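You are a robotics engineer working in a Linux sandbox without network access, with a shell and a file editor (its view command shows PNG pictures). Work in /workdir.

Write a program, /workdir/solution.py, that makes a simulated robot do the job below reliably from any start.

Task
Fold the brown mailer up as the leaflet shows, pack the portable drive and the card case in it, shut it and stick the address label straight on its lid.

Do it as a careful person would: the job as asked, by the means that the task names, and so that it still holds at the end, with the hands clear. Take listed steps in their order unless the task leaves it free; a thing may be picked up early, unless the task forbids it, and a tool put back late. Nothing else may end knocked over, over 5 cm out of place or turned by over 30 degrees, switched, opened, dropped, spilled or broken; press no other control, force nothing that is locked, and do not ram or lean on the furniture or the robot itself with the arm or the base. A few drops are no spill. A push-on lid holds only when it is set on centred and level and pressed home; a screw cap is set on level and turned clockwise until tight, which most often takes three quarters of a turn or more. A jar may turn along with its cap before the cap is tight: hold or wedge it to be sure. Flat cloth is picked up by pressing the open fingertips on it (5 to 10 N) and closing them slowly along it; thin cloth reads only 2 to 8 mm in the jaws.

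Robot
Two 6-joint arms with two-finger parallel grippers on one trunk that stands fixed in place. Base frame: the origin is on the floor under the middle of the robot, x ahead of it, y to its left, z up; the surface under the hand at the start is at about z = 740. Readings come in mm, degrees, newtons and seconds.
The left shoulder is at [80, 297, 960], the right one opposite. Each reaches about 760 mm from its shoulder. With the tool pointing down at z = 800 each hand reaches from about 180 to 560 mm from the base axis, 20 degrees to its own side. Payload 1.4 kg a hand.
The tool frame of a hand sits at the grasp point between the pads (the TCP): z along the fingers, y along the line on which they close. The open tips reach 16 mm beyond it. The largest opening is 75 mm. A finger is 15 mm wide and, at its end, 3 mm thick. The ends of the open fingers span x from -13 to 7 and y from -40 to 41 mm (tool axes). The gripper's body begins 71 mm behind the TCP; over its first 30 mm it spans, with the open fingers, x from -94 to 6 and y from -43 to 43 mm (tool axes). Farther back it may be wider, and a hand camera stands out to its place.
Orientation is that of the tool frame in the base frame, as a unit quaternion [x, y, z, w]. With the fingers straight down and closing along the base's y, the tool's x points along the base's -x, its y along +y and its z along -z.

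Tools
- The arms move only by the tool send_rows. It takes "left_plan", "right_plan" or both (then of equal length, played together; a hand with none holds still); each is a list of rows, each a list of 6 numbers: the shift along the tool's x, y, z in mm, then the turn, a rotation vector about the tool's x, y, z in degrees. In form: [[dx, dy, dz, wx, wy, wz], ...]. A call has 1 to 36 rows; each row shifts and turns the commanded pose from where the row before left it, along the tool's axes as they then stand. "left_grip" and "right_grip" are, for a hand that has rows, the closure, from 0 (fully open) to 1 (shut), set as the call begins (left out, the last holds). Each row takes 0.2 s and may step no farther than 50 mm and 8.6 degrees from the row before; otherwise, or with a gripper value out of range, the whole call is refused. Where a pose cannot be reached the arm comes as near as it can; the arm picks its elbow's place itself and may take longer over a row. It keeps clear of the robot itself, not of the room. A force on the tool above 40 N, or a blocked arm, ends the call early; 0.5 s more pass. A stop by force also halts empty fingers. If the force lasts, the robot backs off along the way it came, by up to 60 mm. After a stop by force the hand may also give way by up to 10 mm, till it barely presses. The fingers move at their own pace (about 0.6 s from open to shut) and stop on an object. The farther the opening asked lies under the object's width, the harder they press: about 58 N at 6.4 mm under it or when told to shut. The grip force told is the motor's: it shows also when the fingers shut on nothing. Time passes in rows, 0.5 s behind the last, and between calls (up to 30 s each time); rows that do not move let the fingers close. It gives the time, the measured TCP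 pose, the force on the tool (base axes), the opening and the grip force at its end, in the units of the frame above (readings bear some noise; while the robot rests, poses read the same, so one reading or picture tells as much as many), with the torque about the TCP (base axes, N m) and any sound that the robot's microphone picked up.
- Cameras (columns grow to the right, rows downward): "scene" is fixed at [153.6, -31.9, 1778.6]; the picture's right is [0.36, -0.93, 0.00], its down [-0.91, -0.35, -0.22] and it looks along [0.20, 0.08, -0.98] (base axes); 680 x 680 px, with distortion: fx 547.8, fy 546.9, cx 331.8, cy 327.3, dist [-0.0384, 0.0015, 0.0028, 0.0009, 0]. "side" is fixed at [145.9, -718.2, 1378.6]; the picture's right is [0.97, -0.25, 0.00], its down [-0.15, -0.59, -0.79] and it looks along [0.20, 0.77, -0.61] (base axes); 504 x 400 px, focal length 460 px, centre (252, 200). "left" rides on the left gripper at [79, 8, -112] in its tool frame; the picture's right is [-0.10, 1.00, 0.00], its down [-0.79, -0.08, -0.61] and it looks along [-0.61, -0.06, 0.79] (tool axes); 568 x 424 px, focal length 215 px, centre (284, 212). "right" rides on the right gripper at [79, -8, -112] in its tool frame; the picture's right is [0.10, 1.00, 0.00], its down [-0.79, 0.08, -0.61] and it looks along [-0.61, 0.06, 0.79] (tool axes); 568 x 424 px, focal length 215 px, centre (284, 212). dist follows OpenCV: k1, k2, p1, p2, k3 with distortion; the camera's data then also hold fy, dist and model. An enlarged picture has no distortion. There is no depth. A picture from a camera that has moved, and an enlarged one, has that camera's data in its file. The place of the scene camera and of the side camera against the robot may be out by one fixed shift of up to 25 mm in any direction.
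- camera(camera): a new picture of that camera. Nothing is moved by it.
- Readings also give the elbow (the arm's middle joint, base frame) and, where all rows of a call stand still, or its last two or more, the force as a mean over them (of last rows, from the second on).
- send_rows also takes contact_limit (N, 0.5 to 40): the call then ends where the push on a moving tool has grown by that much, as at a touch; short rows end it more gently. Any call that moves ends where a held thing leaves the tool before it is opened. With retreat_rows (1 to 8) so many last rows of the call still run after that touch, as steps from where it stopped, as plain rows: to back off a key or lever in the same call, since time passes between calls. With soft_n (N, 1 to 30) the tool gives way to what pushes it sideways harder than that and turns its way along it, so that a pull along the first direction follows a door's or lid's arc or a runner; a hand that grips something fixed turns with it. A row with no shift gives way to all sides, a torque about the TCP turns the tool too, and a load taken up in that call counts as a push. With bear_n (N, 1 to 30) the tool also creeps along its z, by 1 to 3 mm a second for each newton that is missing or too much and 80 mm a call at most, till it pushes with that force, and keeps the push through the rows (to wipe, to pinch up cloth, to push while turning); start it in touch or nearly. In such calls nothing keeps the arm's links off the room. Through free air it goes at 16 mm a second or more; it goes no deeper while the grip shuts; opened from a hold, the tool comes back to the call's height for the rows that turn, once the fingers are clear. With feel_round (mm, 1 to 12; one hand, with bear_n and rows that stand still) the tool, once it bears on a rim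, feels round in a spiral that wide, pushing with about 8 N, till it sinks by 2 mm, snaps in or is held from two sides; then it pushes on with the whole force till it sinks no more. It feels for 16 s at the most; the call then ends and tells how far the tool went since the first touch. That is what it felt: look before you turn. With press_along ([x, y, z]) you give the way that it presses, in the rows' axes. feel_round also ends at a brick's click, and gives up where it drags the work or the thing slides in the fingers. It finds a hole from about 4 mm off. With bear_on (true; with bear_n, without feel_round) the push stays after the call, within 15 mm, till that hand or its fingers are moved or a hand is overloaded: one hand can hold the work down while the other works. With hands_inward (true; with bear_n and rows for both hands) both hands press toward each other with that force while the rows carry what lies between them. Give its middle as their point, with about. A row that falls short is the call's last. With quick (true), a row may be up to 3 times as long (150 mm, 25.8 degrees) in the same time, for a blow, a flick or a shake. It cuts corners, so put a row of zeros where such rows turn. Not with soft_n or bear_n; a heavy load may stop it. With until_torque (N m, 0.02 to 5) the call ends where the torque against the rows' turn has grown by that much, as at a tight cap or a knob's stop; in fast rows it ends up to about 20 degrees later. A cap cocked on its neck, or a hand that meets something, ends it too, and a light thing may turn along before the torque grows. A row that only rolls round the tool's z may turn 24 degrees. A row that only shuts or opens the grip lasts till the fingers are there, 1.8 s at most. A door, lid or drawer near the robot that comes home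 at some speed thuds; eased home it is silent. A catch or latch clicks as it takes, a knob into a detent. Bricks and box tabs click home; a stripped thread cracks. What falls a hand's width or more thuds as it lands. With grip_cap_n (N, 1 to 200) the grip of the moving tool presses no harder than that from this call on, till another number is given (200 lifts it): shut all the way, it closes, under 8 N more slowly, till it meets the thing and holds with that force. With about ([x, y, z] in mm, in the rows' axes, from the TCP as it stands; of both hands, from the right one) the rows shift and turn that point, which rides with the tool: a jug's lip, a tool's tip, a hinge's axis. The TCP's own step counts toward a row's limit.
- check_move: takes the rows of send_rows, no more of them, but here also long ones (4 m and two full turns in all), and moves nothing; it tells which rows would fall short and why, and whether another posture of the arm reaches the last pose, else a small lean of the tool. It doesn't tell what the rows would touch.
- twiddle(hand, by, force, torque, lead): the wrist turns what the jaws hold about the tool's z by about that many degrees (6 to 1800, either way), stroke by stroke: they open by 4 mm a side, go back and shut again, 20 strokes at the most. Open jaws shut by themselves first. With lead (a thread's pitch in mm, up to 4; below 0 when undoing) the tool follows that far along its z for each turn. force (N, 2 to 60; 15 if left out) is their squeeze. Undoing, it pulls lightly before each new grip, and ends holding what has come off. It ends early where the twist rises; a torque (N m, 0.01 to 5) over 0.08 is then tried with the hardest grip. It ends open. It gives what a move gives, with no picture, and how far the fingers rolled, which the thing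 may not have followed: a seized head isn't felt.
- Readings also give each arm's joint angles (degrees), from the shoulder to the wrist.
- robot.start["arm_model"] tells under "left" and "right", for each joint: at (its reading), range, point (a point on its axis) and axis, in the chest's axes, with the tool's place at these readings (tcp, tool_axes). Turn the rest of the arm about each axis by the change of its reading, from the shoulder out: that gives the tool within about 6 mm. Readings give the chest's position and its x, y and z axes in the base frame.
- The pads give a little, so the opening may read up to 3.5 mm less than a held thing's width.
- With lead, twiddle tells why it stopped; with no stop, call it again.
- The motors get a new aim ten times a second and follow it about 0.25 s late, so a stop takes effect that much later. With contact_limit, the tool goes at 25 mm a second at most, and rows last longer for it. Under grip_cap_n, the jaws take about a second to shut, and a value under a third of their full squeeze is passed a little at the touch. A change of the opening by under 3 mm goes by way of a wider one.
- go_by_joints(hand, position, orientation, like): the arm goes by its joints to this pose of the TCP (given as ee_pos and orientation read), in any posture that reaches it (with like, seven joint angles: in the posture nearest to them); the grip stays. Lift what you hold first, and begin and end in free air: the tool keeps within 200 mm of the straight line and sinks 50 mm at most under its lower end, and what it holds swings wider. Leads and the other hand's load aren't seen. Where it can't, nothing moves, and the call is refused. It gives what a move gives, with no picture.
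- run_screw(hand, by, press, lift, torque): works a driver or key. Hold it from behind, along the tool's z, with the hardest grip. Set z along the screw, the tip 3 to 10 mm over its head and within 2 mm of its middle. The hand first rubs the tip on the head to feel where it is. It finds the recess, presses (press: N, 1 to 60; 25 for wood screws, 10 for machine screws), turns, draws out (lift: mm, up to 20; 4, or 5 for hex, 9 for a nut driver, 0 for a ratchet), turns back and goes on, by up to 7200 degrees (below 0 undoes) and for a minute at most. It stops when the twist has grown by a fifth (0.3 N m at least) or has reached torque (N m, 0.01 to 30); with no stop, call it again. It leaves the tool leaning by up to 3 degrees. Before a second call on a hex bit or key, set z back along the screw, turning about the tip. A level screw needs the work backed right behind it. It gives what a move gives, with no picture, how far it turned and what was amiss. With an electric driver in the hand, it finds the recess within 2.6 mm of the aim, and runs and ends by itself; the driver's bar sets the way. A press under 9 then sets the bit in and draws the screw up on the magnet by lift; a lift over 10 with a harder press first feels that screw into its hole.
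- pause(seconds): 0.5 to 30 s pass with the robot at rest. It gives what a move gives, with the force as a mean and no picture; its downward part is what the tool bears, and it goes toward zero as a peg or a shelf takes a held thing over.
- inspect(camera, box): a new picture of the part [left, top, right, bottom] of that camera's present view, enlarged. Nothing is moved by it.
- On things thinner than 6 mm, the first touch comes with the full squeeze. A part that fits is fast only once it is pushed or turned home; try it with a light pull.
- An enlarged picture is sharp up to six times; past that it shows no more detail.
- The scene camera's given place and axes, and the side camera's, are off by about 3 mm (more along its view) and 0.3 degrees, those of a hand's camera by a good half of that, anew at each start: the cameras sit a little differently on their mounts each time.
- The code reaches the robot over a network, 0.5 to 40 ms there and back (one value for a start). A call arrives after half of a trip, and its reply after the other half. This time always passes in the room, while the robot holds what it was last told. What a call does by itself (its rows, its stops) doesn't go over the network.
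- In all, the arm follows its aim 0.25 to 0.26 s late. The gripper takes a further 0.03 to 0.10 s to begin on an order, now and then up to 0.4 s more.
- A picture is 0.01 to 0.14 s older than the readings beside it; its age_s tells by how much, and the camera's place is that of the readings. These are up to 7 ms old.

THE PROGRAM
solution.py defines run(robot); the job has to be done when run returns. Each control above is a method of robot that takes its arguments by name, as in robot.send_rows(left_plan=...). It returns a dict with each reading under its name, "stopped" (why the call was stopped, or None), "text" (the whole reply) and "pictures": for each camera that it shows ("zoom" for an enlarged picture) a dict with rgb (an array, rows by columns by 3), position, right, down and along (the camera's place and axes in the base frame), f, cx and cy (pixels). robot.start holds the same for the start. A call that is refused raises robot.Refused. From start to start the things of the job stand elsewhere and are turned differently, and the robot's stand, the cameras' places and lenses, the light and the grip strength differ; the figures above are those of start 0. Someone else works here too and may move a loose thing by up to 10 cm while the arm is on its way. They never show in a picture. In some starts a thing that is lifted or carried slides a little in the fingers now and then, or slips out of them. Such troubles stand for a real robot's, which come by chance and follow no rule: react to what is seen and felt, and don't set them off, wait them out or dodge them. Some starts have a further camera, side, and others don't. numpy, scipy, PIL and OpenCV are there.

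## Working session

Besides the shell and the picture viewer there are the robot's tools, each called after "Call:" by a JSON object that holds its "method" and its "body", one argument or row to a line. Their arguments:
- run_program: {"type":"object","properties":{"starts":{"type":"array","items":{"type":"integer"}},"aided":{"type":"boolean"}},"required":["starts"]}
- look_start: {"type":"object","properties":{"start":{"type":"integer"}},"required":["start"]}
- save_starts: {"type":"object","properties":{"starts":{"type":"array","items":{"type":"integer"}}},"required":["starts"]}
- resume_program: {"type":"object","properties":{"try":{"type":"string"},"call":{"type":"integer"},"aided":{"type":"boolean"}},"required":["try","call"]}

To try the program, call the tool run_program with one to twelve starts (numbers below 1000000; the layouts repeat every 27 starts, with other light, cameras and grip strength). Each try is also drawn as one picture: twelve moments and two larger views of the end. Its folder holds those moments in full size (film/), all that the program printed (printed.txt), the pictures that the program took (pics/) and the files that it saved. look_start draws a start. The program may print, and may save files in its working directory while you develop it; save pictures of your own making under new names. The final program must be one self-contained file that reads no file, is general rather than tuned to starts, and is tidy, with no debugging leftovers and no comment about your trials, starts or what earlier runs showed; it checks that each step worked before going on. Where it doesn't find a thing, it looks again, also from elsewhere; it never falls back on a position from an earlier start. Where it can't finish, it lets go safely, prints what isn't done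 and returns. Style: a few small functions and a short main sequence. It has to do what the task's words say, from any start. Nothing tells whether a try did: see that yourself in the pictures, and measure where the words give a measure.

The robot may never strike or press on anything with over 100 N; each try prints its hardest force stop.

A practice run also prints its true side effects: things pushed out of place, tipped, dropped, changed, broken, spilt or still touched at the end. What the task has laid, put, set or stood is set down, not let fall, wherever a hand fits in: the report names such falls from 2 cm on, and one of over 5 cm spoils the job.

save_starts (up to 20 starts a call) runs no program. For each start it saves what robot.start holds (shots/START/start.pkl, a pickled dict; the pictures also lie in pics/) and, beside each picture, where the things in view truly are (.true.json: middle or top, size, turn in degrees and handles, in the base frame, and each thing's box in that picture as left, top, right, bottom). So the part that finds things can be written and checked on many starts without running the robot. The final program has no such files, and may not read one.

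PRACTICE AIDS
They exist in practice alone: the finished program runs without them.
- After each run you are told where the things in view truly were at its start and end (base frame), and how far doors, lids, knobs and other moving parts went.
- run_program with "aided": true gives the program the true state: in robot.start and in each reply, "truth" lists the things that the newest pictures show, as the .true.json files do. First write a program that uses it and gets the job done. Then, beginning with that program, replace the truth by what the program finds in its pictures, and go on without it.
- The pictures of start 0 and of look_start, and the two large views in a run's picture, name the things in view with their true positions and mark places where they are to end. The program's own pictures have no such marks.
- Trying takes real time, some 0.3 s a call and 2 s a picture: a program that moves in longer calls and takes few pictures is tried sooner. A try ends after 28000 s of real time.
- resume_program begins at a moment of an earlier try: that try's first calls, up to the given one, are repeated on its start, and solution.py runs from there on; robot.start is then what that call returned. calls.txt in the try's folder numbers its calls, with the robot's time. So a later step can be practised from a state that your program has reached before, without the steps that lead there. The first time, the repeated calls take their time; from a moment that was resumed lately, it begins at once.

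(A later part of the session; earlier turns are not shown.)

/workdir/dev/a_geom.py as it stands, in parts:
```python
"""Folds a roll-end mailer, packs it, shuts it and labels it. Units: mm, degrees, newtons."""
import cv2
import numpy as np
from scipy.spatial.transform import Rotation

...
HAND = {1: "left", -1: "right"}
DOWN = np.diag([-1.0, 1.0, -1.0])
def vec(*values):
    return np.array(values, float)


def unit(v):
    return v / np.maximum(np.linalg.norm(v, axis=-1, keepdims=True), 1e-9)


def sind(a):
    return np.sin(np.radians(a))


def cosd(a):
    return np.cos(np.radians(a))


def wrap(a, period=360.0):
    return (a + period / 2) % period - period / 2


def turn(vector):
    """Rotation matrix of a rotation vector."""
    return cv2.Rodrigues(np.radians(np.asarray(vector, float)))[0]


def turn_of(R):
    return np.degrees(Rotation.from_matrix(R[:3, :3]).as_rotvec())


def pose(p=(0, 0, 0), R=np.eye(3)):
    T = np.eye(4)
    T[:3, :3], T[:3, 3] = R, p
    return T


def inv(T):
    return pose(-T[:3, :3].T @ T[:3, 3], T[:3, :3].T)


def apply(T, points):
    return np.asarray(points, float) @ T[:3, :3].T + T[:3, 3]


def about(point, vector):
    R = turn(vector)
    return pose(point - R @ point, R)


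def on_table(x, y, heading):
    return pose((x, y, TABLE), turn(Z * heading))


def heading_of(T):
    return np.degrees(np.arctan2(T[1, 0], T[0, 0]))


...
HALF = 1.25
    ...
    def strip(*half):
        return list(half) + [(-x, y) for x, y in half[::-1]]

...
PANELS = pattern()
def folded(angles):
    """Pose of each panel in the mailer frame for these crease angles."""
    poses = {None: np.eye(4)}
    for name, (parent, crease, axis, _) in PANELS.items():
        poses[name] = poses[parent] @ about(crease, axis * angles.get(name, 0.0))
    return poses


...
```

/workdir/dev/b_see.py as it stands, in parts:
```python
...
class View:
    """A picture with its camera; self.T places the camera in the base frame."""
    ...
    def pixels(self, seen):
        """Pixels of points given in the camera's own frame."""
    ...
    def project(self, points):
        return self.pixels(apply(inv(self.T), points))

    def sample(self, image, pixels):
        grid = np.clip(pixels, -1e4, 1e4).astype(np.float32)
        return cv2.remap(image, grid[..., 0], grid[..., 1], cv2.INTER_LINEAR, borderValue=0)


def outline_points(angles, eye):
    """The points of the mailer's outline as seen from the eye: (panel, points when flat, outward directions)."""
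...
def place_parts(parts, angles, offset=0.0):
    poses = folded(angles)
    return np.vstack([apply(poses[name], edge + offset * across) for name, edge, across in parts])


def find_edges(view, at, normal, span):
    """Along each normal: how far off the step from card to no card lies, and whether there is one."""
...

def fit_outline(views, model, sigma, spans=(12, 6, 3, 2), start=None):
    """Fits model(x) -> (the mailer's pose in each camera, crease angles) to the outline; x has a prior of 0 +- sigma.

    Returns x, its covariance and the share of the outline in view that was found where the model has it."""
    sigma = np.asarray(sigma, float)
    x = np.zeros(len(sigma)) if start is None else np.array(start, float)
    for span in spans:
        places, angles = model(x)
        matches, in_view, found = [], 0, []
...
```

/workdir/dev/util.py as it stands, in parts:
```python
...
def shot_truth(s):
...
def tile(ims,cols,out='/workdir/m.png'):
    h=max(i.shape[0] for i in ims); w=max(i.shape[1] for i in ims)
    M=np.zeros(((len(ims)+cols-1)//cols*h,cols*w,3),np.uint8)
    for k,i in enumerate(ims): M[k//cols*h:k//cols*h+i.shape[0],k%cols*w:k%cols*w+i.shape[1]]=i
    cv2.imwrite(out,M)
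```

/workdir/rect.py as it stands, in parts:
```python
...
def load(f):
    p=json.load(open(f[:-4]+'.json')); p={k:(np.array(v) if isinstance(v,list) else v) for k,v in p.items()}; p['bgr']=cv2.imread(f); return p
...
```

```bash
cd /workdir
cat > dev/c_arm.py <<'EOF'


# ---------------------------------------------------------------- the arms

WRIST = vec(44.1, 0, 166.3)
TIP = vec(0, 0, 16)
LIMITS = np.array([(-140, 140), (-88, 118), (16, 175), (-88, 88), (-88, 88), (-118, 118)], float)


def hand(x, y, z, heading=0.0, lean_x=0.0, lean_y=0.0):
    """A tool pose by its fingertips' place, the heading of the fingers' broad side and the hand's lean."""
    R = turn((-lean_y, lean_x, 0)) @ turn(Z * heading) @ DOWN
    return pose(vec(x, y, z) - R @ TIP, R)


def hand_values(T):
    up = -T[:3, 2]
    lean = unit(up[:2]) * np.degrees(np.arccos(np.clip(up[2], -1, 1)))
    return vec(*apply(T, TIP), heading_of(turn((lean[1], -lean[0], 0)) @ T[:3, :3] @ DOWN), *lean)


def joints_for(s, T):
    """Joint angles (azimuth, shoulder, elbow, pitch, yaw, roll) that put hand s at the poses T."""
    wrist = T[:, :3, 3] - T[:, :3, :3] @ WRIST - vec(60, 300 * s, 960)
    azimuth = np.degrees(np.arctan2(wrist[:, 1], wrist[:, 0]))
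    M = Rotation.from_euler("z", -azimuth[:, None], degrees=True).as_matrix() @ T[:, :3, :3]
    pitch = np.degrees(np.arctan2(M[:, 0, 2], M[:, 2, 2])) % 360
    yaw = -np.degrees(np.arcsin(np.clip(M[:, 1, 2], -1, 1)))
    roll = np.degrees(np.arctan2(M[:, 1, 0], M[:, 1, 1]))
    out, up = np.hypot(wrist[:, 0], wrist[:, 1]) - 20 - 74 * sind(pitch), wrist[:, 2] - 74 * cosd(pitch)
    reach = np.hypot(out, up)
    bend = np.degrees(np.arccos(np.clip((reach ** 2 - 264 ** 2 - 252.25 ** 2) / (2 * 264 * 252.25), -1, 1)))
    shoulder = np.degrees(np.arctan2(out, up) - np.arctan2(252.25 * sind(bend), 264 + 252.25 * cosd(bend)))
    elbow = bend + 13.76 - np.maximum(reach - 516.25, 0)
    return np.stack([azimuth, shoulder, elbow, pitch - shoulder - bend - 13.76, yaw, roll], 1)


def joint_room(s, T):
    """How far the joints stay from their ends at each of the poses T."""
    q = joints_for(s, np.array(T))
    return np.minimum(q - LIMITS[:, 0], LIMITS[:, 1] - q).min(1)


def joint_frames(s, T):
    q = joints_for(s, T[None])[0]
    steps = [pose((60, 300 * s, 960), turn(Z * q[0])), pose(20 * X, turn(Y * q[1])),
             pose(264 * Z, turn(Y * (q[2] - 13.76))), pose(252.25 * Z, turn(Y * (q[3] + 13.76))),
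             pose(74 * Z, turn(X * q[4])), pose(R=turn(Z * q[5]))]
    return list(accumulate(steps, np.matmul))


def twist(axis, point, centre):
    return np.r_[np.radians(np.cross(axis, centre - point)), axis]


# What an arm's readings may miss: joint offsets, sag, shift and tilt of its mount, shift of its camera.
FAULT_MEAN = {s: np.zeros(19) for s in (1, -1)}
FAULT_SIGMA = np.r_[1, 1, 1, 2, 1.2, 1.5, 0.3, 0.3, 1, 0.5, 0.5, 7, 3, 3, 0.6, 0.8, 1.5, 1.5, 1.5]


def fault_effects(s, T, camera=False):
    """How each fault shifts and turns the tool (or its camera) about the TCP."""
    frames, tcp = joint_frames(s, T), T[:3, 3]
    weight = apply(T, (-54, 0, -126))
    joints = [twist(F[:3, axis], F[:3, 3], tcp) for F, axis in zip(frames, (2, 1, 1, 1, 0, 2))]
    sag = [j * (np.cross(F[:3, 3] - weight, Z) @ j[3:]) / 100 for F, j in zip(frames[1:], joints[1:])]
    tilt = [twist(axis, frames[0][:3, 3], tcp) for axis in (X, Y)]
    return np.vstack([joints, sag, np.eye(3, 6), tilt, np.c_[T[:3, :3].T * camera, np.zeros((3, 3))]]).T


def nudged(T, change, centre):
    return pose(change[:3]) @ about(centre, change[3:]) @ T


def corners(x, y, z):
    return np.array(list(product(x, y, z)), float)


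def arm_parts(s, T, opening):
    """Corner points of convex parts that together hold the hand and the arm; the first five are the hand's."""
    sections = [(16, -6, 2.5), (-14, -32, 7), (-35, -50, 15), (-52, -95, 23), (-72, -95, 38)]
    parts = []
    for side in (1, -1):
        rings = [corners((6, x), (side * opening / 2, side * (opening / 2 + t)), [z]) for z, x, t in sections]
        parts += [np.vstack(rings[:3]), np.vstack(rings[2:])]
    parts += [corners((-95, 6), (-50, 50), (-71, -101)), corners((-80, -8), (-36, 36), (-101, -200)),
              corners((-10, 80), (-5 + 5 * s, 5 + 5 * s), (-125, -142)),
              corners((72, 103), (8 * s - 14, 8 * s + 14), (-112, -144))]
    frames = joint_frames(s, T)
    links = [apply(F, corners((-r, r + wide), (-r, r), (-r, length + r)))
             for F, r, wide, length in zip(frames[1:], (45, 38, 34), (0, 0, 40), (264, 252, 74))]
    return [apply(T, part) for part in parts] + links


CHEST = corners((-100, 150), (-400, 400), (860, 897))
EOF
python3 - <<'EOF'
import re
p='/workdir/dev/a_geom.py'; t=open(p).read()
t=t.replace("import cv2\n","from itertools import accumulate, product\n\nimport cv2\n",1); open(p,'w').write(t)
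p='/workdir/dev/b_see.py'; t=open(p).read()
t=t[:t.index('def fit_outline')]+'''def fit_outline(views, model, prior, spans, start):
    """Fits model(x) -> (the mailer's pose in each camera, crease angles) to the outline; x has mean 0 and this prior.

    Returns x, its covariance and the share of the outline in view that was found where the model has it."""
    x, firmness = np.array(start, float), np.linalg.inv(prior)
    for span in spans:
        places, angles = model(x)
        matches, in_view = [], 0
        for view, T in zip(views, places):
            parts = outline_points(angles, inv(T)[:3, 3])
            at = view.pixels(apply(T, place_parts(parts, angles)))
            normal = unit(view.pixels(apply(T, place_parts(parts, angles, 1.0))) - at)
            shift, good, visible = find_edges(view, at, normal, span)
            matches.append((view, parts, good, normal, np.sum(at * normal, 1) + shift))
            in_view += visible.sum()

        def misses(y):
            places, angles = model(y)
            return np.concatenate([(np.sum(v.pixels(apply(T, place_parts(parts, angles))) * normal, 1) - aim)[good]
                                   for (v, parts, good, normal, aim), T in zip(matches, places)])

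        miss = misses(x)
        J = np.stack([(misses(x + 0.1 * d) - miss) / 0.1 for d in np.eye(len(x))], 1)
        step = np.zeros(len(x))
        for scale in (span / 2, span / 3, span / 4, span / 4):
            weight = 0.5 / (1 + ((miss + J @ step) / scale) ** 2) ** 2
            information = J.T @ (weight[:, None] * J) + firmness
            step = -np.linalg.solve(information, J.T @ (weight * miss) + firmness @ x)
        x = x + step
    return x, np.linalg.inv(information), np.sum(np.abs(miss + J @ step) < 1.2) / max(in_view, 20)
'''
t=t.replace('''    def sample(self, image''','''    def hide(self, parts, margin):
        """Marks the pixels that these convex parts cover as not to be trusted."""
        for part in parts:
            seen = apply(inv(self.T), part)
            if (seen[:, 2] > 20).sum() > 2:
                hull = cv2.convexHull(np.clip(self.pixels(seen[seen[:, 2] > 20]), -5e3, 5e3).astype(np.int32))
                cv2.fillConvexPoly(self.clear, hull, 0)
                cv2.polylines(self.clear, [hull], True, 0, 2 * margin)

    def sample(self, image''')
open(p,'w').write(t)
EOF
cat > dev/d_rig.py <<'EOF'


# ---------------------------------------------------------------- the robot, and what it believes

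class Stuck(Exception):
    """A step could not be brought to its end."""


FAULTS = {1: slice(0, 19), -1: slice(19, 38), "scene": slice(38, 44), "mailer": slice(44, 47)}


class Rig:
    """Moves the hands to true poses; keeps one Gaussian belief about the arms' faults, the scene camera's
    and the mailer's place, and refines it with every picture."""

    def __init__(self, robot):
        self.robot, self.reply = robot, robot.start
        self.scene = View(robot.start["pictures"]["scene"])
        self.aim = {s: self.reading(s) for s in HAND}
        self.mean = np.r_[FAULT_MEAN[1], FAULT_MEAN[-1], np.zeros(9)]
        self.cov = np.diag(np.r_[FAULT_SIGMA, FAULT_SIGMA, 12, 12, 12, 0.3, 0.3, 0.3, 30, 30, 10] ** 2)
        self.angles = {name: 0.0 for name in PANELS if name != "floor"}

    @property
    def mailer(self):
        return on_table(*self.mean[FAULTS["mailer"]])

    def reading(self, s):
        quaternion = self.reply[HAND[s] + "_orientation"]
        return pose(self.reply[HAND[s] + "_ee_pos"], Rotation.from_quat(quaternion).as_matrix())

    def opening(self, s):
        return self.reply[HAND[s] + "_grip_width"]

    def corrected(self, s, T, sign=1):
        return nudged(T, sign * fault_effects(s, T) @ self.mean[FAULTS[s]], T[:3, 3])

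    def where(self, s):
        return self.corrected(s, self.reading(s))

    def aimed(self, s):
        return self.corrected(s, self.aim[s])

    def at(self, s, x, y, z, heading=0.0, lean_x=0.0, lean_y=0.0):
        """A pose in the mailer's frame, given as for the left hand and mirrored for the right."""
        return self.mailer @ hand(x, s * y, z, s * heading, lean_x, s * lean_y)

    def row_poses(self, paths, step):
        """Poses, row by row, through each hand's waypoints; the hands pass their waypoints together."""
        last = {s: hand_values(self.aim[s]) for s in paths}
        poses = {s: [] for s in paths}
        for i in range(max(map(len, paths.values()))):
            goal = {s: hand_values(self.corrected(s, path[min(i, len(path) - 1)], -1)) for s, path in paths.items()}
            change = np.array([goal[s] - last[s] for s in paths])
            turning = np.hypot(change[:, 3], np.linalg.norm(change[:, 4:], axis=1)).max()
            n = int(max(np.linalg.norm(change[:, :3], axis=1).max() / step, turning / 6.5)) + 1
            for s in paths:
                poses[s] += [hand(*values) for values in np.linspace(last[s], goal[s], n + 1)[1:]]
            last = goal
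        return poses

    def move(self, paths, step=40, grip=None, wait=0):
        """Takes each hand along its path in rows of this many mm, after setting its grip."""
        poses = self.row_poses(paths, step)
        for s in paths:
            poses[s] += [poses[s][-1]] * wait
            if joint_room(s, poses[s]).min() < 0:
                raise Stuck(f"a pose lies beyond the {HAND[s]} arm's reach")
        for first in range(0, len(poses[s]), 36):
            orders = {}
            for s in paths:
                way = [self.aim[s]] + poses[s][first:first + 36]
                rows = [inv(a) @ b for a, b in zip(way, way[1:])]
                orders[HAND[s] + "_plan"] = [np.r_[row[:3, 3], turn_of(row)].tolist() for row in rows]
                self.aim[s] = way[-1]
                if grip is not None:
                    orders[HAND[s] + "_grip"] = float(grip)
            self.reply = self.robot.send_rows(**orders)
            if self.reply["stopped"] or "out of reach" in self.reply["text"]:
                self.aim.update({s: self.reading(s) for s in paths})
                raise Stuck(self.reply["stopped"] or "a hand fell short of its aim")

    def grip(self, s, closure):
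        self.move({s: [self.aimed(s)]}, grip=closure, wait=4)

    def view(self, camera, centre=None, radius=300):
        """A new picture: of a hand's camera, or of the scene camera enlarged round a point."""
        if camera in HAND:
            view = View(self.robot.camera(camera=HAND[camera])["pictures"][HAND[camera]])
        else:
            centre = apply(self.mailer, (60, 0, 40)) if centre is None else centre
            half = radius * self.scene.f[0] / np.linalg.norm(centre - self.scene.T[:3, 3])
            middle = np.clip(self.scene.project(centre), half, np.array(self.scene.rgb.shape[1::-1]) - half)
            box = np.r_[middle - half, middle + half].round().astype(int).tolist()
            view = View(self.robot.inspect(camera="scene", box=box)["pictures"]["zoom"])
        view.camera, view.read = camera, view.T
        view.centre_of_turn = (self.reading(camera) if camera in HAND else view.T)[:3, 3]
        view.effects = np.zeros((6, len(self.mean)))
        view.effects[:, FAULTS[camera]] = fault_effects(camera, self.reading(camera), True) if camera in HAND else np.eye(6)
        view.T = nudged(view.read, view.effects @ self.mean, view.centre_of_turn)
        for s in HAND:
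            parts = arm_parts(s, self.where(s), self.opening(s))
            view.hide(parts[:6] if s == camera else parts, 5)
        view.hide([CHEST], 5)
        return view

    def look(self, cameras, moved=3.0, bent=(), guesses=({},)):
        """Fits the mailer to new pictures. It may have moved by so much, and the bent creases may be far off
        their last angle or one of the guesses. Returns the share of its outline that was found."""
        views = [self.view(camera) for camera in cameras]
        self.cov[FAULTS["mailer"], FAULTS["mailer"]] += np.diag([moved, moved, moved / 3]) ** 2
        H = np.vstack([view.effects for view in views] + [np.eye(len(self.mean))[FAULTS["mailer"]]])
        play = [vec(0.8, 0.8, 0.8, 0.35, 0.35, 0.25) * (1 if c in HAND else 0.05) for c in cameras]
        spread = H @ self.cov @ H.T + np.diag(np.r_[np.concatenate(play), 0, 0, 0] ** 2)
        prior = block_diag(spread, np.diag([12.0 if name in bent else 1.0 for name in self.angles]) ** 2)
        expected, n = H @ self.mean, len(H)
        fits = []
        for guess in guesses:
            angles = {**self.angles, **guess}

            def model(x):
                z = expected + x[:n]
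                places = [inv(nudged(v.read, z[6 * i:6 * i + 6], v.centre_of_turn)) @ on_table(*z[-3:])
                          for i, v in enumerate(views)]
                return places, {name: angle + change for (name, angle), change in zip(angles.items(), x[n:])}

            x, cov, share = fit_outline(views, model, prior, (20, 12, 7, 4, 2.5, 2), np.zeros(len(prior)))
            fits.append((share, x[:n], cov[:n, :n], model(x)[1]))
        share, x, cov, angles = max(fits, key=lambda fit: fit[0])
        if share > 0.5:
            gain = self.cov @ H.T @ np.linalg.inv(spread)
            self.mean, self.cov = self.mean + gain @ x, self.cov - gain @ (spread - cov) @ gain.T
            self.angles = angles
        for view in views:
            view.T = nudged(view.read, view.effects @ self.mean, view.centre_of_turn)
        self.views = views
        return share
EOF
sed -i 's/^from scipy.spatial.transform import Rotation/from scipy.linalg import block_diag\nfrom scipy.spatial.transform import Rotation/' dev/a_geom.py
cat > dev/z_dev.py <<'EOF'


# ================================================================ development harness
import pickle, os, glob, time, traceback
np.set_printoptions(precision=1, suppress=True, linewidth=200)
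SHORT={'front wall':'front','back wall':'back','lid':'lid','tuck flap':'flap'}
for _s,_n in ((1,'left '),(-1,'right ')):
    SHORT.update({_n+'front ear':('front ear',_s),_n+'back ear':('back ear',_s),_n+'lid wing':('wing',_s),_n+'outer wall':('outer',_s),_n+'wall top':('top',_s),_n+'inner wall':('inner',_s)})
def nm(k): return k if isinstance(k,str) else ''.join(w[0] for w in k[0].split())+('L' if k[1]>0 else 'R')
class Counter:
    def __init__(s,robot,n=0): s.r=robot; s.n=n; s.start=robot.start; s.Refused=robot.Refused; s.truth={}; s.fresh={}; s.log=[]
    def __getattr__(s,name):
        f=getattr(s.r,name)
        def call(**kw):
            r=f(**kw); s.n+=1
            for l in r.get('text','').split('\n'):
                if name not in ('camera','inspect') and not l.startswith(('time_s','left_','right_','chest','left joints allow','right joints allow','truth')) and 'mean' not in l and l.strip(): print('  TXT',s.n,l[:250])
            if r.get('pictures'):
                for t in r.get('truth',[]): s.truth[t['name']]=t; s.fresh[t['name']]=t
            return r
        return call
def true_angles(d): return {SHORT[k[13:]]:t['now'] for k,t in d.items() if k[13:] in SHORT and 'now' in t}
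def report(rig,tag='',share=None):
    R=rig.robot; ta=true_angles(R.fresh); m=R.fresh.get('brown mailer'); R.fresh={}
    keys=[k for k in rig.angles if abs(rig.angles[k])>3 or abs(ta.get(k,0))>3]
    print(R.n,tag,'' if share is None else 'q%.2f'%share,'box',rig.mean[44:47],'' if not m else 'true %.0f %.0f %.0f %.0f t%s'%(*m['centre'],wrap(m['yaw']+90,180),m['tilt']),' '.join('%s=%.0f/%s'%(nm(k),rig.angles[k],'%.0f'%ta[k] if k in ta else '?') for k in keys))
    return ta
def overlay(rig,v,scale=1):
    im=v.rgb[...,::-1].astype(np.float32); im=np.clip(im*110/im.mean(),0,255).astype(np.uint8); raw=im.copy()
    poses=folded(rig.angles); T=inv(v.T)@rig.mailer
    for n,p in PANELS.items():
        P=apply(T@poses[n],p[3])
        if P[:,2].min()>10: cv2.polylines(im,[(np.clip(v.pixels(P),-5000,5000)*16).astype(np.int32)],True,(0,255,0),1,cv2.LINE_AA,4)
    cs,_=cv2.findContours((v.clear<.5).astype(np.uint8),cv2.RETR_LIST,cv2.CHAIN_APPROX_SIMPLE); cv2.drawContours(im,cs,-1,(0,0,255),1)
    return raw,im
_look=Rig.look
def dev_look(rig,cameras,*a,tag='look',**kw):
    before=(rig.mean.copy(),rig.cov.copy(),dict(rig.angles))
    share=_look(rig,cameras,*a,**kw); fresh=dict(rig.robot.fresh); ta=report(rig,tag+str(list(cameras)),share)
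    for v in rig.views:
        raw,im=overlay(rig,v); cv2.imwrite('o%03d_%s.jpg'%(rig.robot.n,v.camera),im); cv2.imwrite('r%03d_%s.jpg'%(rig.robot.n,v.camera),raw)
    if globals().get('CHEAT'): rig.angles.update(ta)
    return share
Rig.look=dev_look
def peek(rig,tag='',cams=('side',),radius=260):
    """picture + truth only"""
    R=rig.robot
    for c in cams:
        if c=='side': im=R.camera(camera='side')['pictures']['side']['rgb']
        elif c=='sidez':
            v=View(pickle.load(open('/workdir/shots/%d/start.pkl'%START,'rb'))['pictures']['side']); C=apply(rig.mailer,(30,0,70)); m=v.project(C); h=radius*v.f[0]/np.linalg.norm(C-v.T[:3,3])
            im=R.inspect(camera='side',box=[max(0,int(m[0]-h)),max(0,int(m[1]-h*.8)),min(504,int(m[0]+h)),min(400,int(m[1]+h*.8))])['pictures']['zoom']['rgb']
        else: im=rig.view(c,radius=radius).rgb
        im=im[...,::-1].astype(np.float32); cv2.imwrite('r%03d_%s.jpg'%(R.n,c),np.clip(im*110/im.mean(),0,255).astype(np.uint8))
    ta=report(rig,tag); rig.angles.update(ta)
def say(rig,s,tag=''):
    v=hand_values(inv(rig.mailer)@rig.where(s))*[1,s,1,s,1,s]; a=hand_values(inv(rig.mailer)@rig.aimed(s))*[1,s,1,s,1,s]
    print(rig.robot.n,tag,HAND[s][0],'at',v,'lag',a-v,'F',np.array(rig.reply[HAND[s]+'_wrist_force']),'w',rig.opening(s))
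def ck(rig,name):
    d={k:v for k,v in rig.__dict__.items() if k not in ('robot','views')}; d['n']=rig.robot.n; d['truth']=rig.robot.truth
    pickle.dump(d,open('ck_%s.pkl'%name,'wb')); print('CK',name,rig.robot.n)
def load_rig(robot):
    if not RESUME:
        rig=Rig(Counter(robot)); rig.robot.truth={t['name']:t for t in robot.start.get('truth',[])}; return rig
    d=pickle.load(open(RESUME,'rb')); rig=Rig.__new__(Rig); rig.robot=Counter(robot,d.pop('n')); rig.robot.truth=d.pop('truth'); rig.__dict__.update(d); return rig
EOF
cat > build.py <<'EOF'
"""build.py exp [try ck]: development build; build.py final: the program alone"""
import sys,glob,pickle,re
core=''.join(open(f).read() for f in sorted(glob.glob('/workdir/dev/[a-h]_*.py')))
if sys.argv[1]=='final': open('/workdir/solution.py','w').write(core)
else:
    res=None; start=10
    if len(sys.argv)>3:
        d=glob.glob('/workdir/runs/%03d_*%s'%(int(sys.argv[2].split(':')[0]),(sys.argv[2].split(':')+[''])[1]))[0]; res=f'{d}/ck_{sys.argv[3]}.pkl'; start=int(re.search(r'start(\d+)',d).group(1))
        print('resume',d.split('/')[-1],pickle.load(open(res[:-4]+'.n','rb')) if False else [l for l in open(d+'/printed.txt') if l.startswith('CK '+sys.argv[3]+' ')])
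    elif len(sys.argv)>2: start=int(sys.argv[2])
    open('/workdir/solution.py','w').write(core+f'\nRESUME={res!r}\nSTART={start}\nFROM={(sys.argv[3] if res else None)!r}\n'+open('/workdir/dev/z_dev.py').read()+open(f'/workdir/dev/{sys.argv[1]}.py').read())
EOF
cat > dev/design.py <<'EOF'
import glob
for f in sorted(glob.glob('/workdir/dev/[a-h]_*.py'))+['/workdir/dev/util.py']: exec(open(f).read())
from scipy.spatial import ConvexHull
def surface(part,sp):
    H=ConvexHull(part+np.random.default_rng(0).normal(0,1e-3,part.shape)); out=[]
    for a,b,c in part[H.simplices]:
        n=int(max(np.linalg.norm(a-b),np.linalg.norm(a-c),np.linalg.norm(b-c))/sp)+1
        out+=[a+(b-a)*i/n+(c-a)*j/n for i in range(n+1) for j in range(n+1-i)]
    out=np.array(out); _,k=np.unique((out/sp).round(),axis=0,return_index=True); return out[k]
_c={}
def hand_cloud(s,w):
    if (s,w) not in _c:
        T=hand(400,0,800); P=[apply(inv(T),p) for p in arm_parts(s,T,w)[:8]]
        _c[s,w]=np.vstack([surface(p,sp) for p,sp in zip(P,(4,9,4,9,12,16,10,9))])
    return _c[s,w]
def link_cloud(s,T): return np.vstack([surface(p,30) for p in arm_parts(s,T,0)[9:]])
FIELD={}
for n,p in PANELS.items():
    m=np.ones((900,900),np.uint8); cv2.fillPoly(m,[(p[3][:,:2]+400).round().astype(np.int32)],0); FIELD[n]=cv2.distanceTransform(m,cv2.DIST_L2,5)
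def panel_dist(P,angles,names=None):
    poses=folded(angles); out={}
    for n in names or PANELS:
        q=apply(inv(poses[n]),P); i=np.clip(q[...,:2]+400.5,0,899).astype(int)
        out[n]=np.hypot(FIELD[n][i[...,1],i[...,0]],q[...,2]-HALF)-HALF
    return out
def clearance(s,T,B,angles,w=0,tip=20):
    """clearances of the hand (tool pose T, world) apart from its last `tip` mm"""
    C=hand_cloud(s,w); C=C[C[:,2]<16-tip]; P=apply(T,C); Q=apply(inv(B),P)
    d={k:v.min() for k,v in panel_dist(Q,angles).items()}; d['table']=Q[:,2].min()
    d['slab']=np.linalg.norm(np.maximum(P-[150,400,897],0),axis=1).min()
    return d
def render(B,angles,hands,eye,look,f=700,size=(480,400),extra=()):
    z=unit(vec(*look)-eye); x=unit(np.cross(z,Z)); R=np.stack([x,np.cross(z,x),z],1); Ci=inv(B@pose(eye,R))
    W,H=size; im=np.full((H,W,3),235,np.uint8); zb=np.full((H,W),1e9); tris=[]
    poses=folded(angles)
    for n,p in PANELS.items(): tris.append((apply(B@poses[n],p[3]),(60,130,190)))
    parts=[(p,(90,90,90) if s>0 else (130,90,70)) for s,T,w in hands for p in arm_parts(s,T,w)]+[(p,(60,60,200)) for p in extra]
    for p,col in parts:
        for t in p[ConvexHull(p+np.random.default_rng(0).normal(0,1e-3,p.shape)).simplices]: tris.append((t,col))
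    yy,xx=np.mgrid[:H,:W]; ray=np.stack([(xx-W/2)/f,(yy-H/2)/f,xx*0+1],-1)
    for t,col in tris:
        q=apply(Ci,t)
        if q[:,2].min()<30: continue
        n=unit(np.cross(q,np.roll(q,-1,0)).sum(0)); px=(q[:,:2]/q[:,2:]*f+[W/2,H/2]).astype(np.int32)
        m=np.zeros((H,W),np.uint8); cv2.fillPoly(m,[px],1)
        if len(t)>3: cv2.polylines(m,[px],True,2)
        k=m>0; d=(n@q[0])/(ray[k]@n+1e-9); d=np.clip(d,q[:,2].min(),q[:,2].max()); ok=d<zb[k]; idx=tuple(a[ok] for a in np.nonzero(k))
        zb[idx]=d[ok]; im[idx]=np.clip(np.array(col)*(0.6+0.7*abs(n@unit(vec(.3,.6,.7))))*np.where(m[idx]==2,0.4,1)[:,None],0,255)
    return im
def search(s,B,way,w=0,tip=20,alist=range(-150,91,15),leanmax=60,want=12,prefer=None,other=None,ignore=()):
    """way: list of (tip xyz, angles); Viterbi over orientations"""
    O=np.array([(a,lx,ly) for a in alist for lx in range(-60,61,10) for ly in range(-60,61,10) if np.hypot(lx,ly)<=leanmax],float)
    R=np.array([hand(0,0,0,s*a,lx,s*ly) for a,lx,ly in O]); C=hand_cloud(s,w); C=C[C[:,2]<16-tip][::3]; costs=[]
    for k,(p,ang) in enumerate(way):
        T=R.copy(); T[:,:3,3]+=vec(*p)*[1,s,1]; room=joint_room(s,B@T); ok=room>3
        Q=C@T[ok,:3,:3].transpose(0,2,1)+T[ok,None,:3,3]
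        d=np.min([v.min(1) for n,v in panel_dist(Q,ang).items() if n not in ignore]+[Q[...,2].min(1)],0)
        P=apply(B,Q); d=np.minimum(d,np.linalg.norm(np.maximum(P-[150,400,897],0),axis=2).min(1)-10)
        if other is not None:
            from scipy.spatial import cKDTree
            d=np.minimum(d,cKDTree(other).query(P[:,::3],distance_upper_bound=40)[0].min(1)-10)
        c=np.full(len(O),1e4); c[ok]=np.maximum(want-d,0)**2*2+np.maximum(15-room[ok],0)**2*.5+np.hypot(O[ok,1],O[ok,2])*.05+(d<0)*200
        if prefer: c+=prefer(k,O)
        costs.append(c)
    D=((O[:,None]-O[None])**2).sum(2)*0.01; tot=costs[0]; back=[]
    for c in costs[1:]: M=tot[None]+D; back.append(M.argmin(1)); tot=c+M.min(1)
    i=[tot.argmin()]
    for b in back[::-1]: i.append(b[i[-1]])
    res=[np.r_[p,O[j]] for (p,_),j in zip(way,i[::-1])]
    show(s,B,res,[a for _,a in way],w,tip); return res
def mh(s,v): return hand(*(np.array(v,float)*[1,s,1,s,1,s]))
def nm(k): return k if isinstance(k,str) else ''.join(w[0] for w in k[0].split())+('L' if k[1]>0 else 'R')
def show(s,B,vals,angs,w=0,tip=20):
    for v,ang in zip(vals,angs):
        T=B@mh(s,v); d=clearance(s,T,B,ang,w,tip); k=sorted(d,key=d.get)[:3]
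        print(np.round(v).astype(int),'room %.0f'%joint_room(s,[T])[0],joints_for(s,T[None])[0].round().astype(int),' '.join('%s %.0f'%(nm(n),d[n]) for n in k))
EOF
cat > t.py <<'EOF'
exec(open('/workdir/dev/design.py').read())
B=on_table(380,0,0)
def arc(th,r,v,o=5): return (61.5+r*cosd(th)+o*sind(th),v,1.25+r*sind(th)-o*cosd(th))
way=[(arc(5,125,138,2),{'back':5})]+[(arc(t,r,v),{'back':t}) for t,r,v in ((15,125,130),(30,125,120),(45,120,110),(60,110,90),(75,95,75),(90,75,65),(105,60,55),(120,52,50),(140,52,40),(160,52,30),(175,52,30))]
r=search(1,B,way,want=6,tip=25)
tile([render(B,a,[(1,B@mh(1,v),0)],vec(500,700,500),(80,50,80),f=800,size=(400,330)) for v,(_,a) in zip(r,way)],4)
EOF
time python3 t.py
```

```text
[186 138  10 -90 -10   0] room 36 [-23  66  52  52  -4  67] wL 22 lid 31 table 34
[184 130  29 -90 -10   0] room 32 [-24  65  50  56  -4  66] wL 19 lid 24 table 52
[172 120  59 -90 -10   0] room 29 [-26  61  51  59  -4  64] wL 15 lid 17 flap 42
[150 110  83 -90 -20   0] room 48 [-30  46  77  40 -10  62] wL 14 lid 15 flap 43
[121  90  94 -90 -30   0] room 60 [-36  36  94  24 -17  58] wL 13 lid 13 flap 43
[ 91  75  92 -90 -40   0] room 62 [-42  31 109   8 -26  55] lid 11 wL 12 flap 36
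[ 66  65  76 -90 -50   0] room 53 [-49  33 120 -11 -35  54] lid 9 wL 18 back 28
[ 51  55  60 -90 -60   0] room 44 [-54  39 126 -31 -44  56] lid 7 back 18 wL 26
[ 40  50  49 -75   0   0] room 29 [-38  53  67  59   0  37] lid 6 back 16 flap 20
[ 25  40  39 -75   0   0] room 31 [-40  53  71  57   0  35] lid 17 back 21 wL 45
[ 14  30  24 -75   0   0] room 34 [-42  54  72  54   0  33] lid 24 back 25 floor 46
[ 10  30  11 -75   0   0] room 37 [-42  54  74  51   0  33] lid 28 back 28 floor 33
real	0m4.166s
user	0m3.872s
sys	0m0.412s
```

View /workdir/m.png

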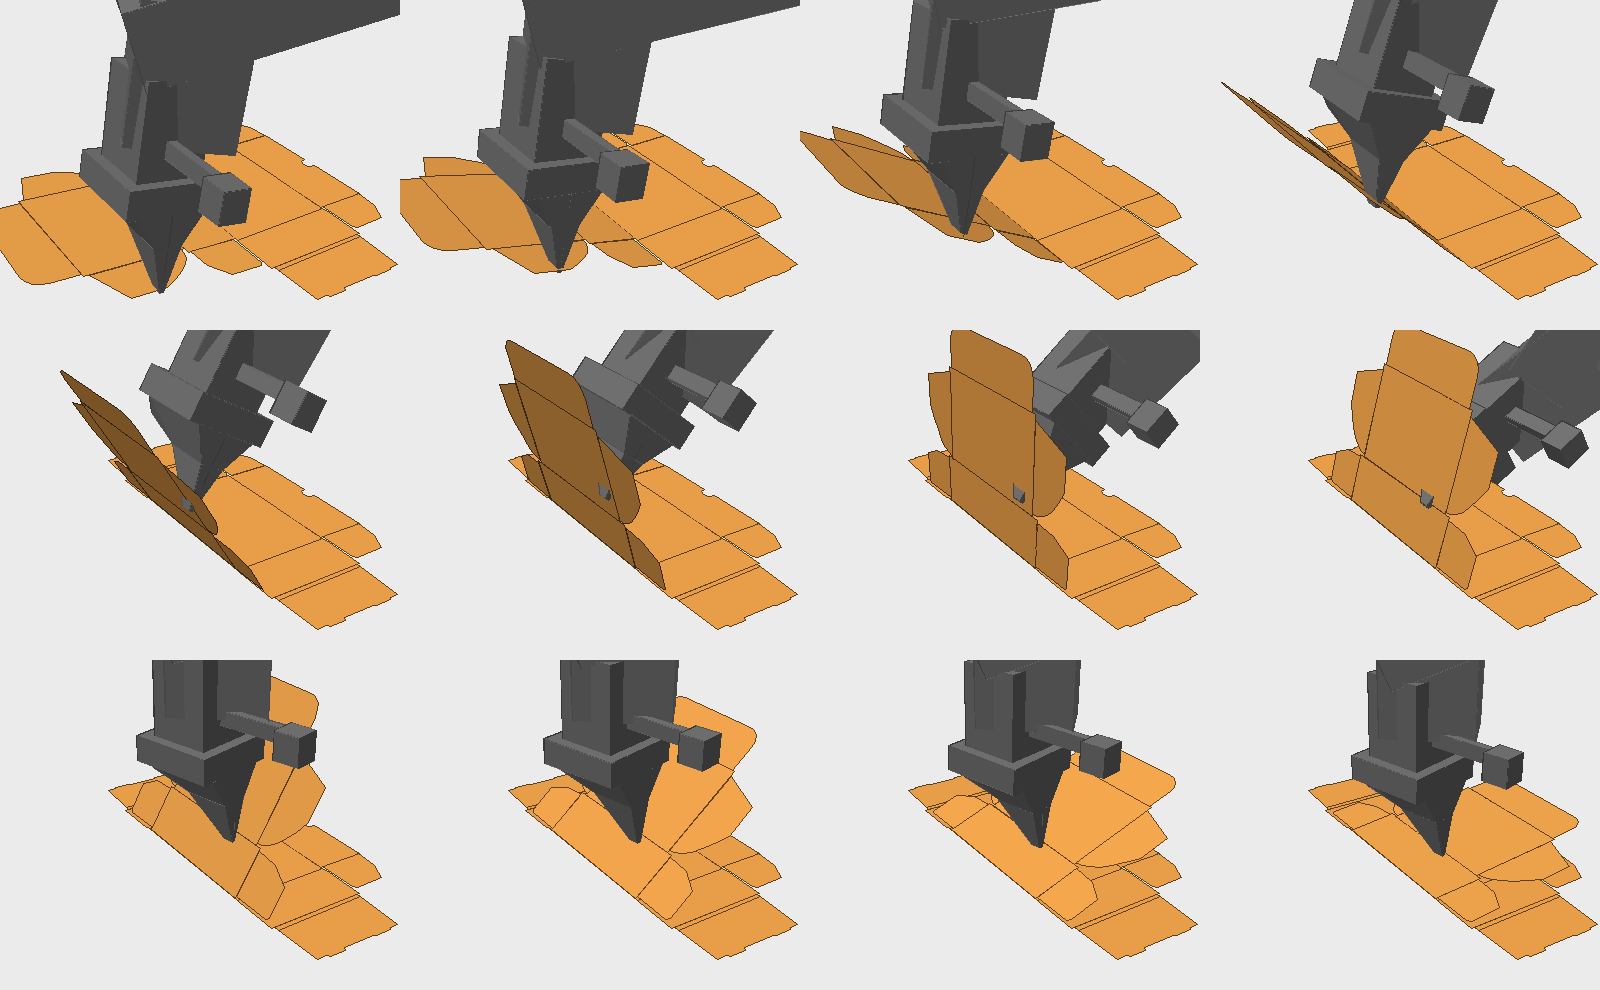

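```bash
cd /workdir && cat > dev/mock.py <<'EOF'
"""kinematic dry run of solution.py: catches python errors, joint limits and near misses"""
import sys,pickle,numpy as np,os,copy
src=open('/workdir/solution.py').read(); G={}; os.makedirs('/tmp/mock',exist_ok=True); os.chdir('/tmp/mock'); exec(compile(src,'solution.py','exec'),G); globals().update({k:v for k,v in G.items() if not k.startswith('__')})
exec(open('/workdir/dev/util.py').read())
class Mock:
    class Refused(Exception): pass
    def __init__(m):
        m.start=pickle.load(open(f'/workdir/shots/{START}/start.pkl','rb')); m.start['truth']=list(shot_truth(START)[1].values())
        m.r=dict(pickle.load(open(RESUME,'rb'))['reply'] if RESUME else m.start); m.r['text']=''; m.r.pop('pictures',None); m.t=0
        m.T={s:pose(m.r[h+'_ee_pos'],Rotation.from_quat(m.r[h+'_orientation']).as_matrix()) for s,h in HAND.items()}; m.n=0
    def out(m):
        for s,h in HAND.items(): m.r[h+'_ee_pos']=m.T[s][:3,3].tolist(); m.r[h+'_orientation']=Rotation.from_matrix(m.T[s][:3,:3]).as_quat().tolist()
        return dict(m.r)
    def send_rows(m,**k):
        from scipy.spatial import cKDTree
        n=max(len(v) for a,v in k.items() if a.endswith('plan')); assert n<=36; m.t+=n*.2+.5; m.n+=1; worst={}
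        for i in range(n):
            for s,h in HAND.items():
                if h+'_grip' in k: m.r[h+'_grip_width']=75*(1-k[h+'_grip'])
                if h+'_plan' in k:
                    r=np.array(k[h+'_plan'][i]); assert np.linalg.norm(r[:3])<=50 and np.linalg.norm(r[3:])<=8.6,r
                    m.T[s]=m.T[s]@pose(r[:3],turn(r[3:]))
            C={s:cloud(s,m.T[s],m.r[HAND[s]+'_grip_width']) for s in HAND}
            d={'hands':cKDTree(C[1]).query(C[-1],distance_upper_bound=60)[0].min()}
            for s in HAND:
                P=C[s][:NH[s]]; d['slab'+HAND[s][0]]=np.linalg.norm(np.maximum(np.c_[P[:,0]-150,abs(P[:,1])-400,P[:,2]-897],0),axis=1).min(); d['room'+HAND[s][0]]=joint_room(s,[m.T[s]])[0]*2
                far=np.linalg.norm(P-m.T[s][:3,3],axis=1)>60; d['table'+HAND[s][0]]=P[far,2].min()-740
            for a,v in d.items(): worst[a]=min(worst.get(a,1e9),v)
        bad={a:round(v) for a,v in worst.items() if v<14}
        if bad: print('  NEAR',sys._getframe(3).f_code.co_name,sys._getframe(3).f_lineno,bad)
        return m.out()
    def camera(m,camera): m.n+=1; return {'pictures':{camera:m.start['pictures'].get(camera,m.start['pictures']['scene'])},'text':''}
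    def inspect(m,camera,box): m.n+=1; return {'pictures':{'zoom':m.start['pictures']['scene']},'text':''}
    def pause(m,seconds): m.t+=seconds; return m.out()
d=open('/workdir/dev/design.py').read(); exec(d[d.index('from scipy.spatial import ConvexHull'):d.index('FIELD={}')]); NH={}
def cloud(s,T,w):
    P=apply(T,hand_cloud(s,int(round(w/15))*15)[::4]); NH[s]=len(P); F=joint_frames(s,T)
    return np.vstack([P]+[apply(F[i],[(x,y,z) for z in np.arange(0,L,25) for x in (-r,r) for y in (-r,r)]) for i,L,r in ((2,252,34),(3,100,32))])
def fake_look(rig,cameras,*a,guesses=({},),**k): rig.angles.update(guesses[0]); rig.views=[]; return 1.0
G['Rig'].look=fake_look; G['peek']=lambda *a,**k:None; G['say']=lambda *a,**k:None; G['MOCK']=True
m=Mock(); G['run'](m); print('mock ok: %.0f s, %d calls'%(m.t,m.n))
EOF
cat > dev/x1.py <<'EOF'
READY=(-20,230,130,-60,0,10)
def go(rig,s,*vals,**kw): rig.move({s:[rig.at(s,*v) for v in vals]},**kw)
def setup(rig):
    m=rig.robot.truth['brown mailer']; rig.mean[44:47]=m['centre'][0]+3,m['centre'][1]-3,m['yaw']+91
    rig.cov[44:47,44:47]=np.diag([8,8,2.])**2
    rig.move({s:[rig.at(s,*READY)] for s in HAND},grip=1)
    rig.look(['scene'])
    for s in HAND:
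        for v in ((-20,120,120,-90,0,25),(70,70,100,0,-25,0),(-10,10,90,-45,0,0),(30,60,90,50,0,10)):
            go(rig,s,v); rig.look([s],moved=0)
        go(rig,s,READY)
    print(rig.mean[:19],rig.mean[19:38],rig.mean[38:44],sep='\n')
def run(robot):
    rig=load_rig(robot)
    if not FROM: setup(rig); ck(rig,'cal')
    go(rig,-1,(-45,30,40,-60,-10,25),(-45,30,10,-60,-10,25)); go(rig,-1,(-45,30,-7,-60,-10,25),step=8); say(rig,-1,'hold')
    def P(u,v,h,a=0,lx=-30,ly=10): return rig.at(1,u,v,h,a,lx,ly)@pose((0,-37.5,0))
    rig.move({1:[P(190,150,80),P(190,150,12)]},grip=0); rig.move({1:[P(190,150,0)]},step=6); say(rig,1,'land')
    rig.move({1:[P(190,120,1)]},step=8); say(rig,1,'push'); peek(rig,'push',['sidez'])
    def arc(th,r,v,**k): return P(61.5+r*cosd(th),v,1+r*sind(th),**k)
    rig.move({1:[arc(10,128,115),arc(20,128,115)]},step=14); say(rig,1,'20'); peek(rig,'20',['sidez']); ck(rig,'20')
    for th in (35,50,65):
        rig.move({1:[arc(th,128,115,ly=20)]},step=14); say(rig,1); peek(rig,str(th),['sidez'])
    rig.move({1:[arc(65,128,230,ly=20)]},step=20); peek(rig,'free',['sidez']); ck(rig,'free')
EOF
python3 build.py x1 10 && python3 dev/mock.py
```

```text
  NEAR go 579 {'rooml': 11}
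[0. 0. 0. 0. 0. 0. 0. 0. 0. 0. 0. 0. 0. 0. 0. 0. 0. 0. 0.]
[0. 0. 0. 0. 0. 0. 0. 0. 0. 0. 0. 0. 0. 0. 0. 0. 0. 0. 0.]
[0. 0. 0. 0. 0. 0.]Traceback (most recent call last):
  File "/workdir/dev/mock.py", line 41, in <module>
    m=Mock(); G['run'](m); print('mock ok: %.0f s, %d calls'%(m.t,m.n))
              ~~~~~~~~^^^
  File "solution.py", line 592, in run
    if not FROM: setup(rig); ck(rig,'cal')
                             ~~^^^^^^^^^^^
  File "solution.py", line 573, in ck
    pickle.dump(d,open('ck_%s.pkl'%name,'wb')); print('CK',name,rig.robot.n)
    ~~~~~~~~~~~^^^^^^^^^^^^^^^^^^^^^^^^^^^^^^^
_pickle.PicklingError: Can't pickle <class 'View'>: attribute lookup View on builtins failed
```

```bash
cd /workdir && python3 - <<'EOF'
p='/workdir/dev/z_dev.py'; t=open(p).read()
t=t.replace("d['n']=rig.robot.n; d['truth']=rig.robot.truth","d['n']=rig.robot.n; d['truth']=rig.robot.truth; d['scene']={k:v for k,v in rig.scene.__dict__.items() if k not in ('log','warmth','clear')}")
t=t.replace("rig.__dict__.update(d); return rig","rig.__dict__.update(d); rig.scene=View.__new__(View); rig.scene.__dict__.update(d['scene']); return rig")
open(p,'w').write(t)
EOF
python3 build.py x1 10 && python3 dev/mock.py | tail -3
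cat > v.py <<'EOF'
"""v.py run pattern cols scale: montage of a run's saved pictures"""
import sys,glob,cv2,numpy as np
d=sorted(glob.glob('/workdir/runs/%03d_*%s'%(int(sys.argv[1].split(':')[0]),(sys.argv[1].split(':')+[''])[1])))[0]
fs=sum([sorted(glob.glob(d+'/'+p+'.jpg')) for p in sys.argv[2].split(',')],[]); cols=int(sys.argv[3]); W=int(sys.argv[4]); ims=[]
for f in fs:
    i=cv2.imread(f); i=cv2.resize(i,None,fx=W/i.shape[1],fy=W/i.shape[1],interpolation=cv2.INTER_AREA); cv2.putText(i,f.split('/')[-1][:-4],(3,14),0,0.45,(0,255,255),1); ims.append(i)
rows=[ims[k:k+cols] for k in range(0,len(ims),cols)]
M=np.vstack([np.hstack([np.pad(i,((0,max(j.shape[0] for j in r)-i.shape[0]),(0,0),(0,0))) for i in r]+[np.zeros((max(j.shape[0] for j in r),W*(cols-len(r)),3),np.uint8)]) for r in rows])
cv2.imwrite('/workdir/m.png',M)
EOF
```

```text
CK 20 17
CK free 21
mock ok: 47 s, 21 calls
```

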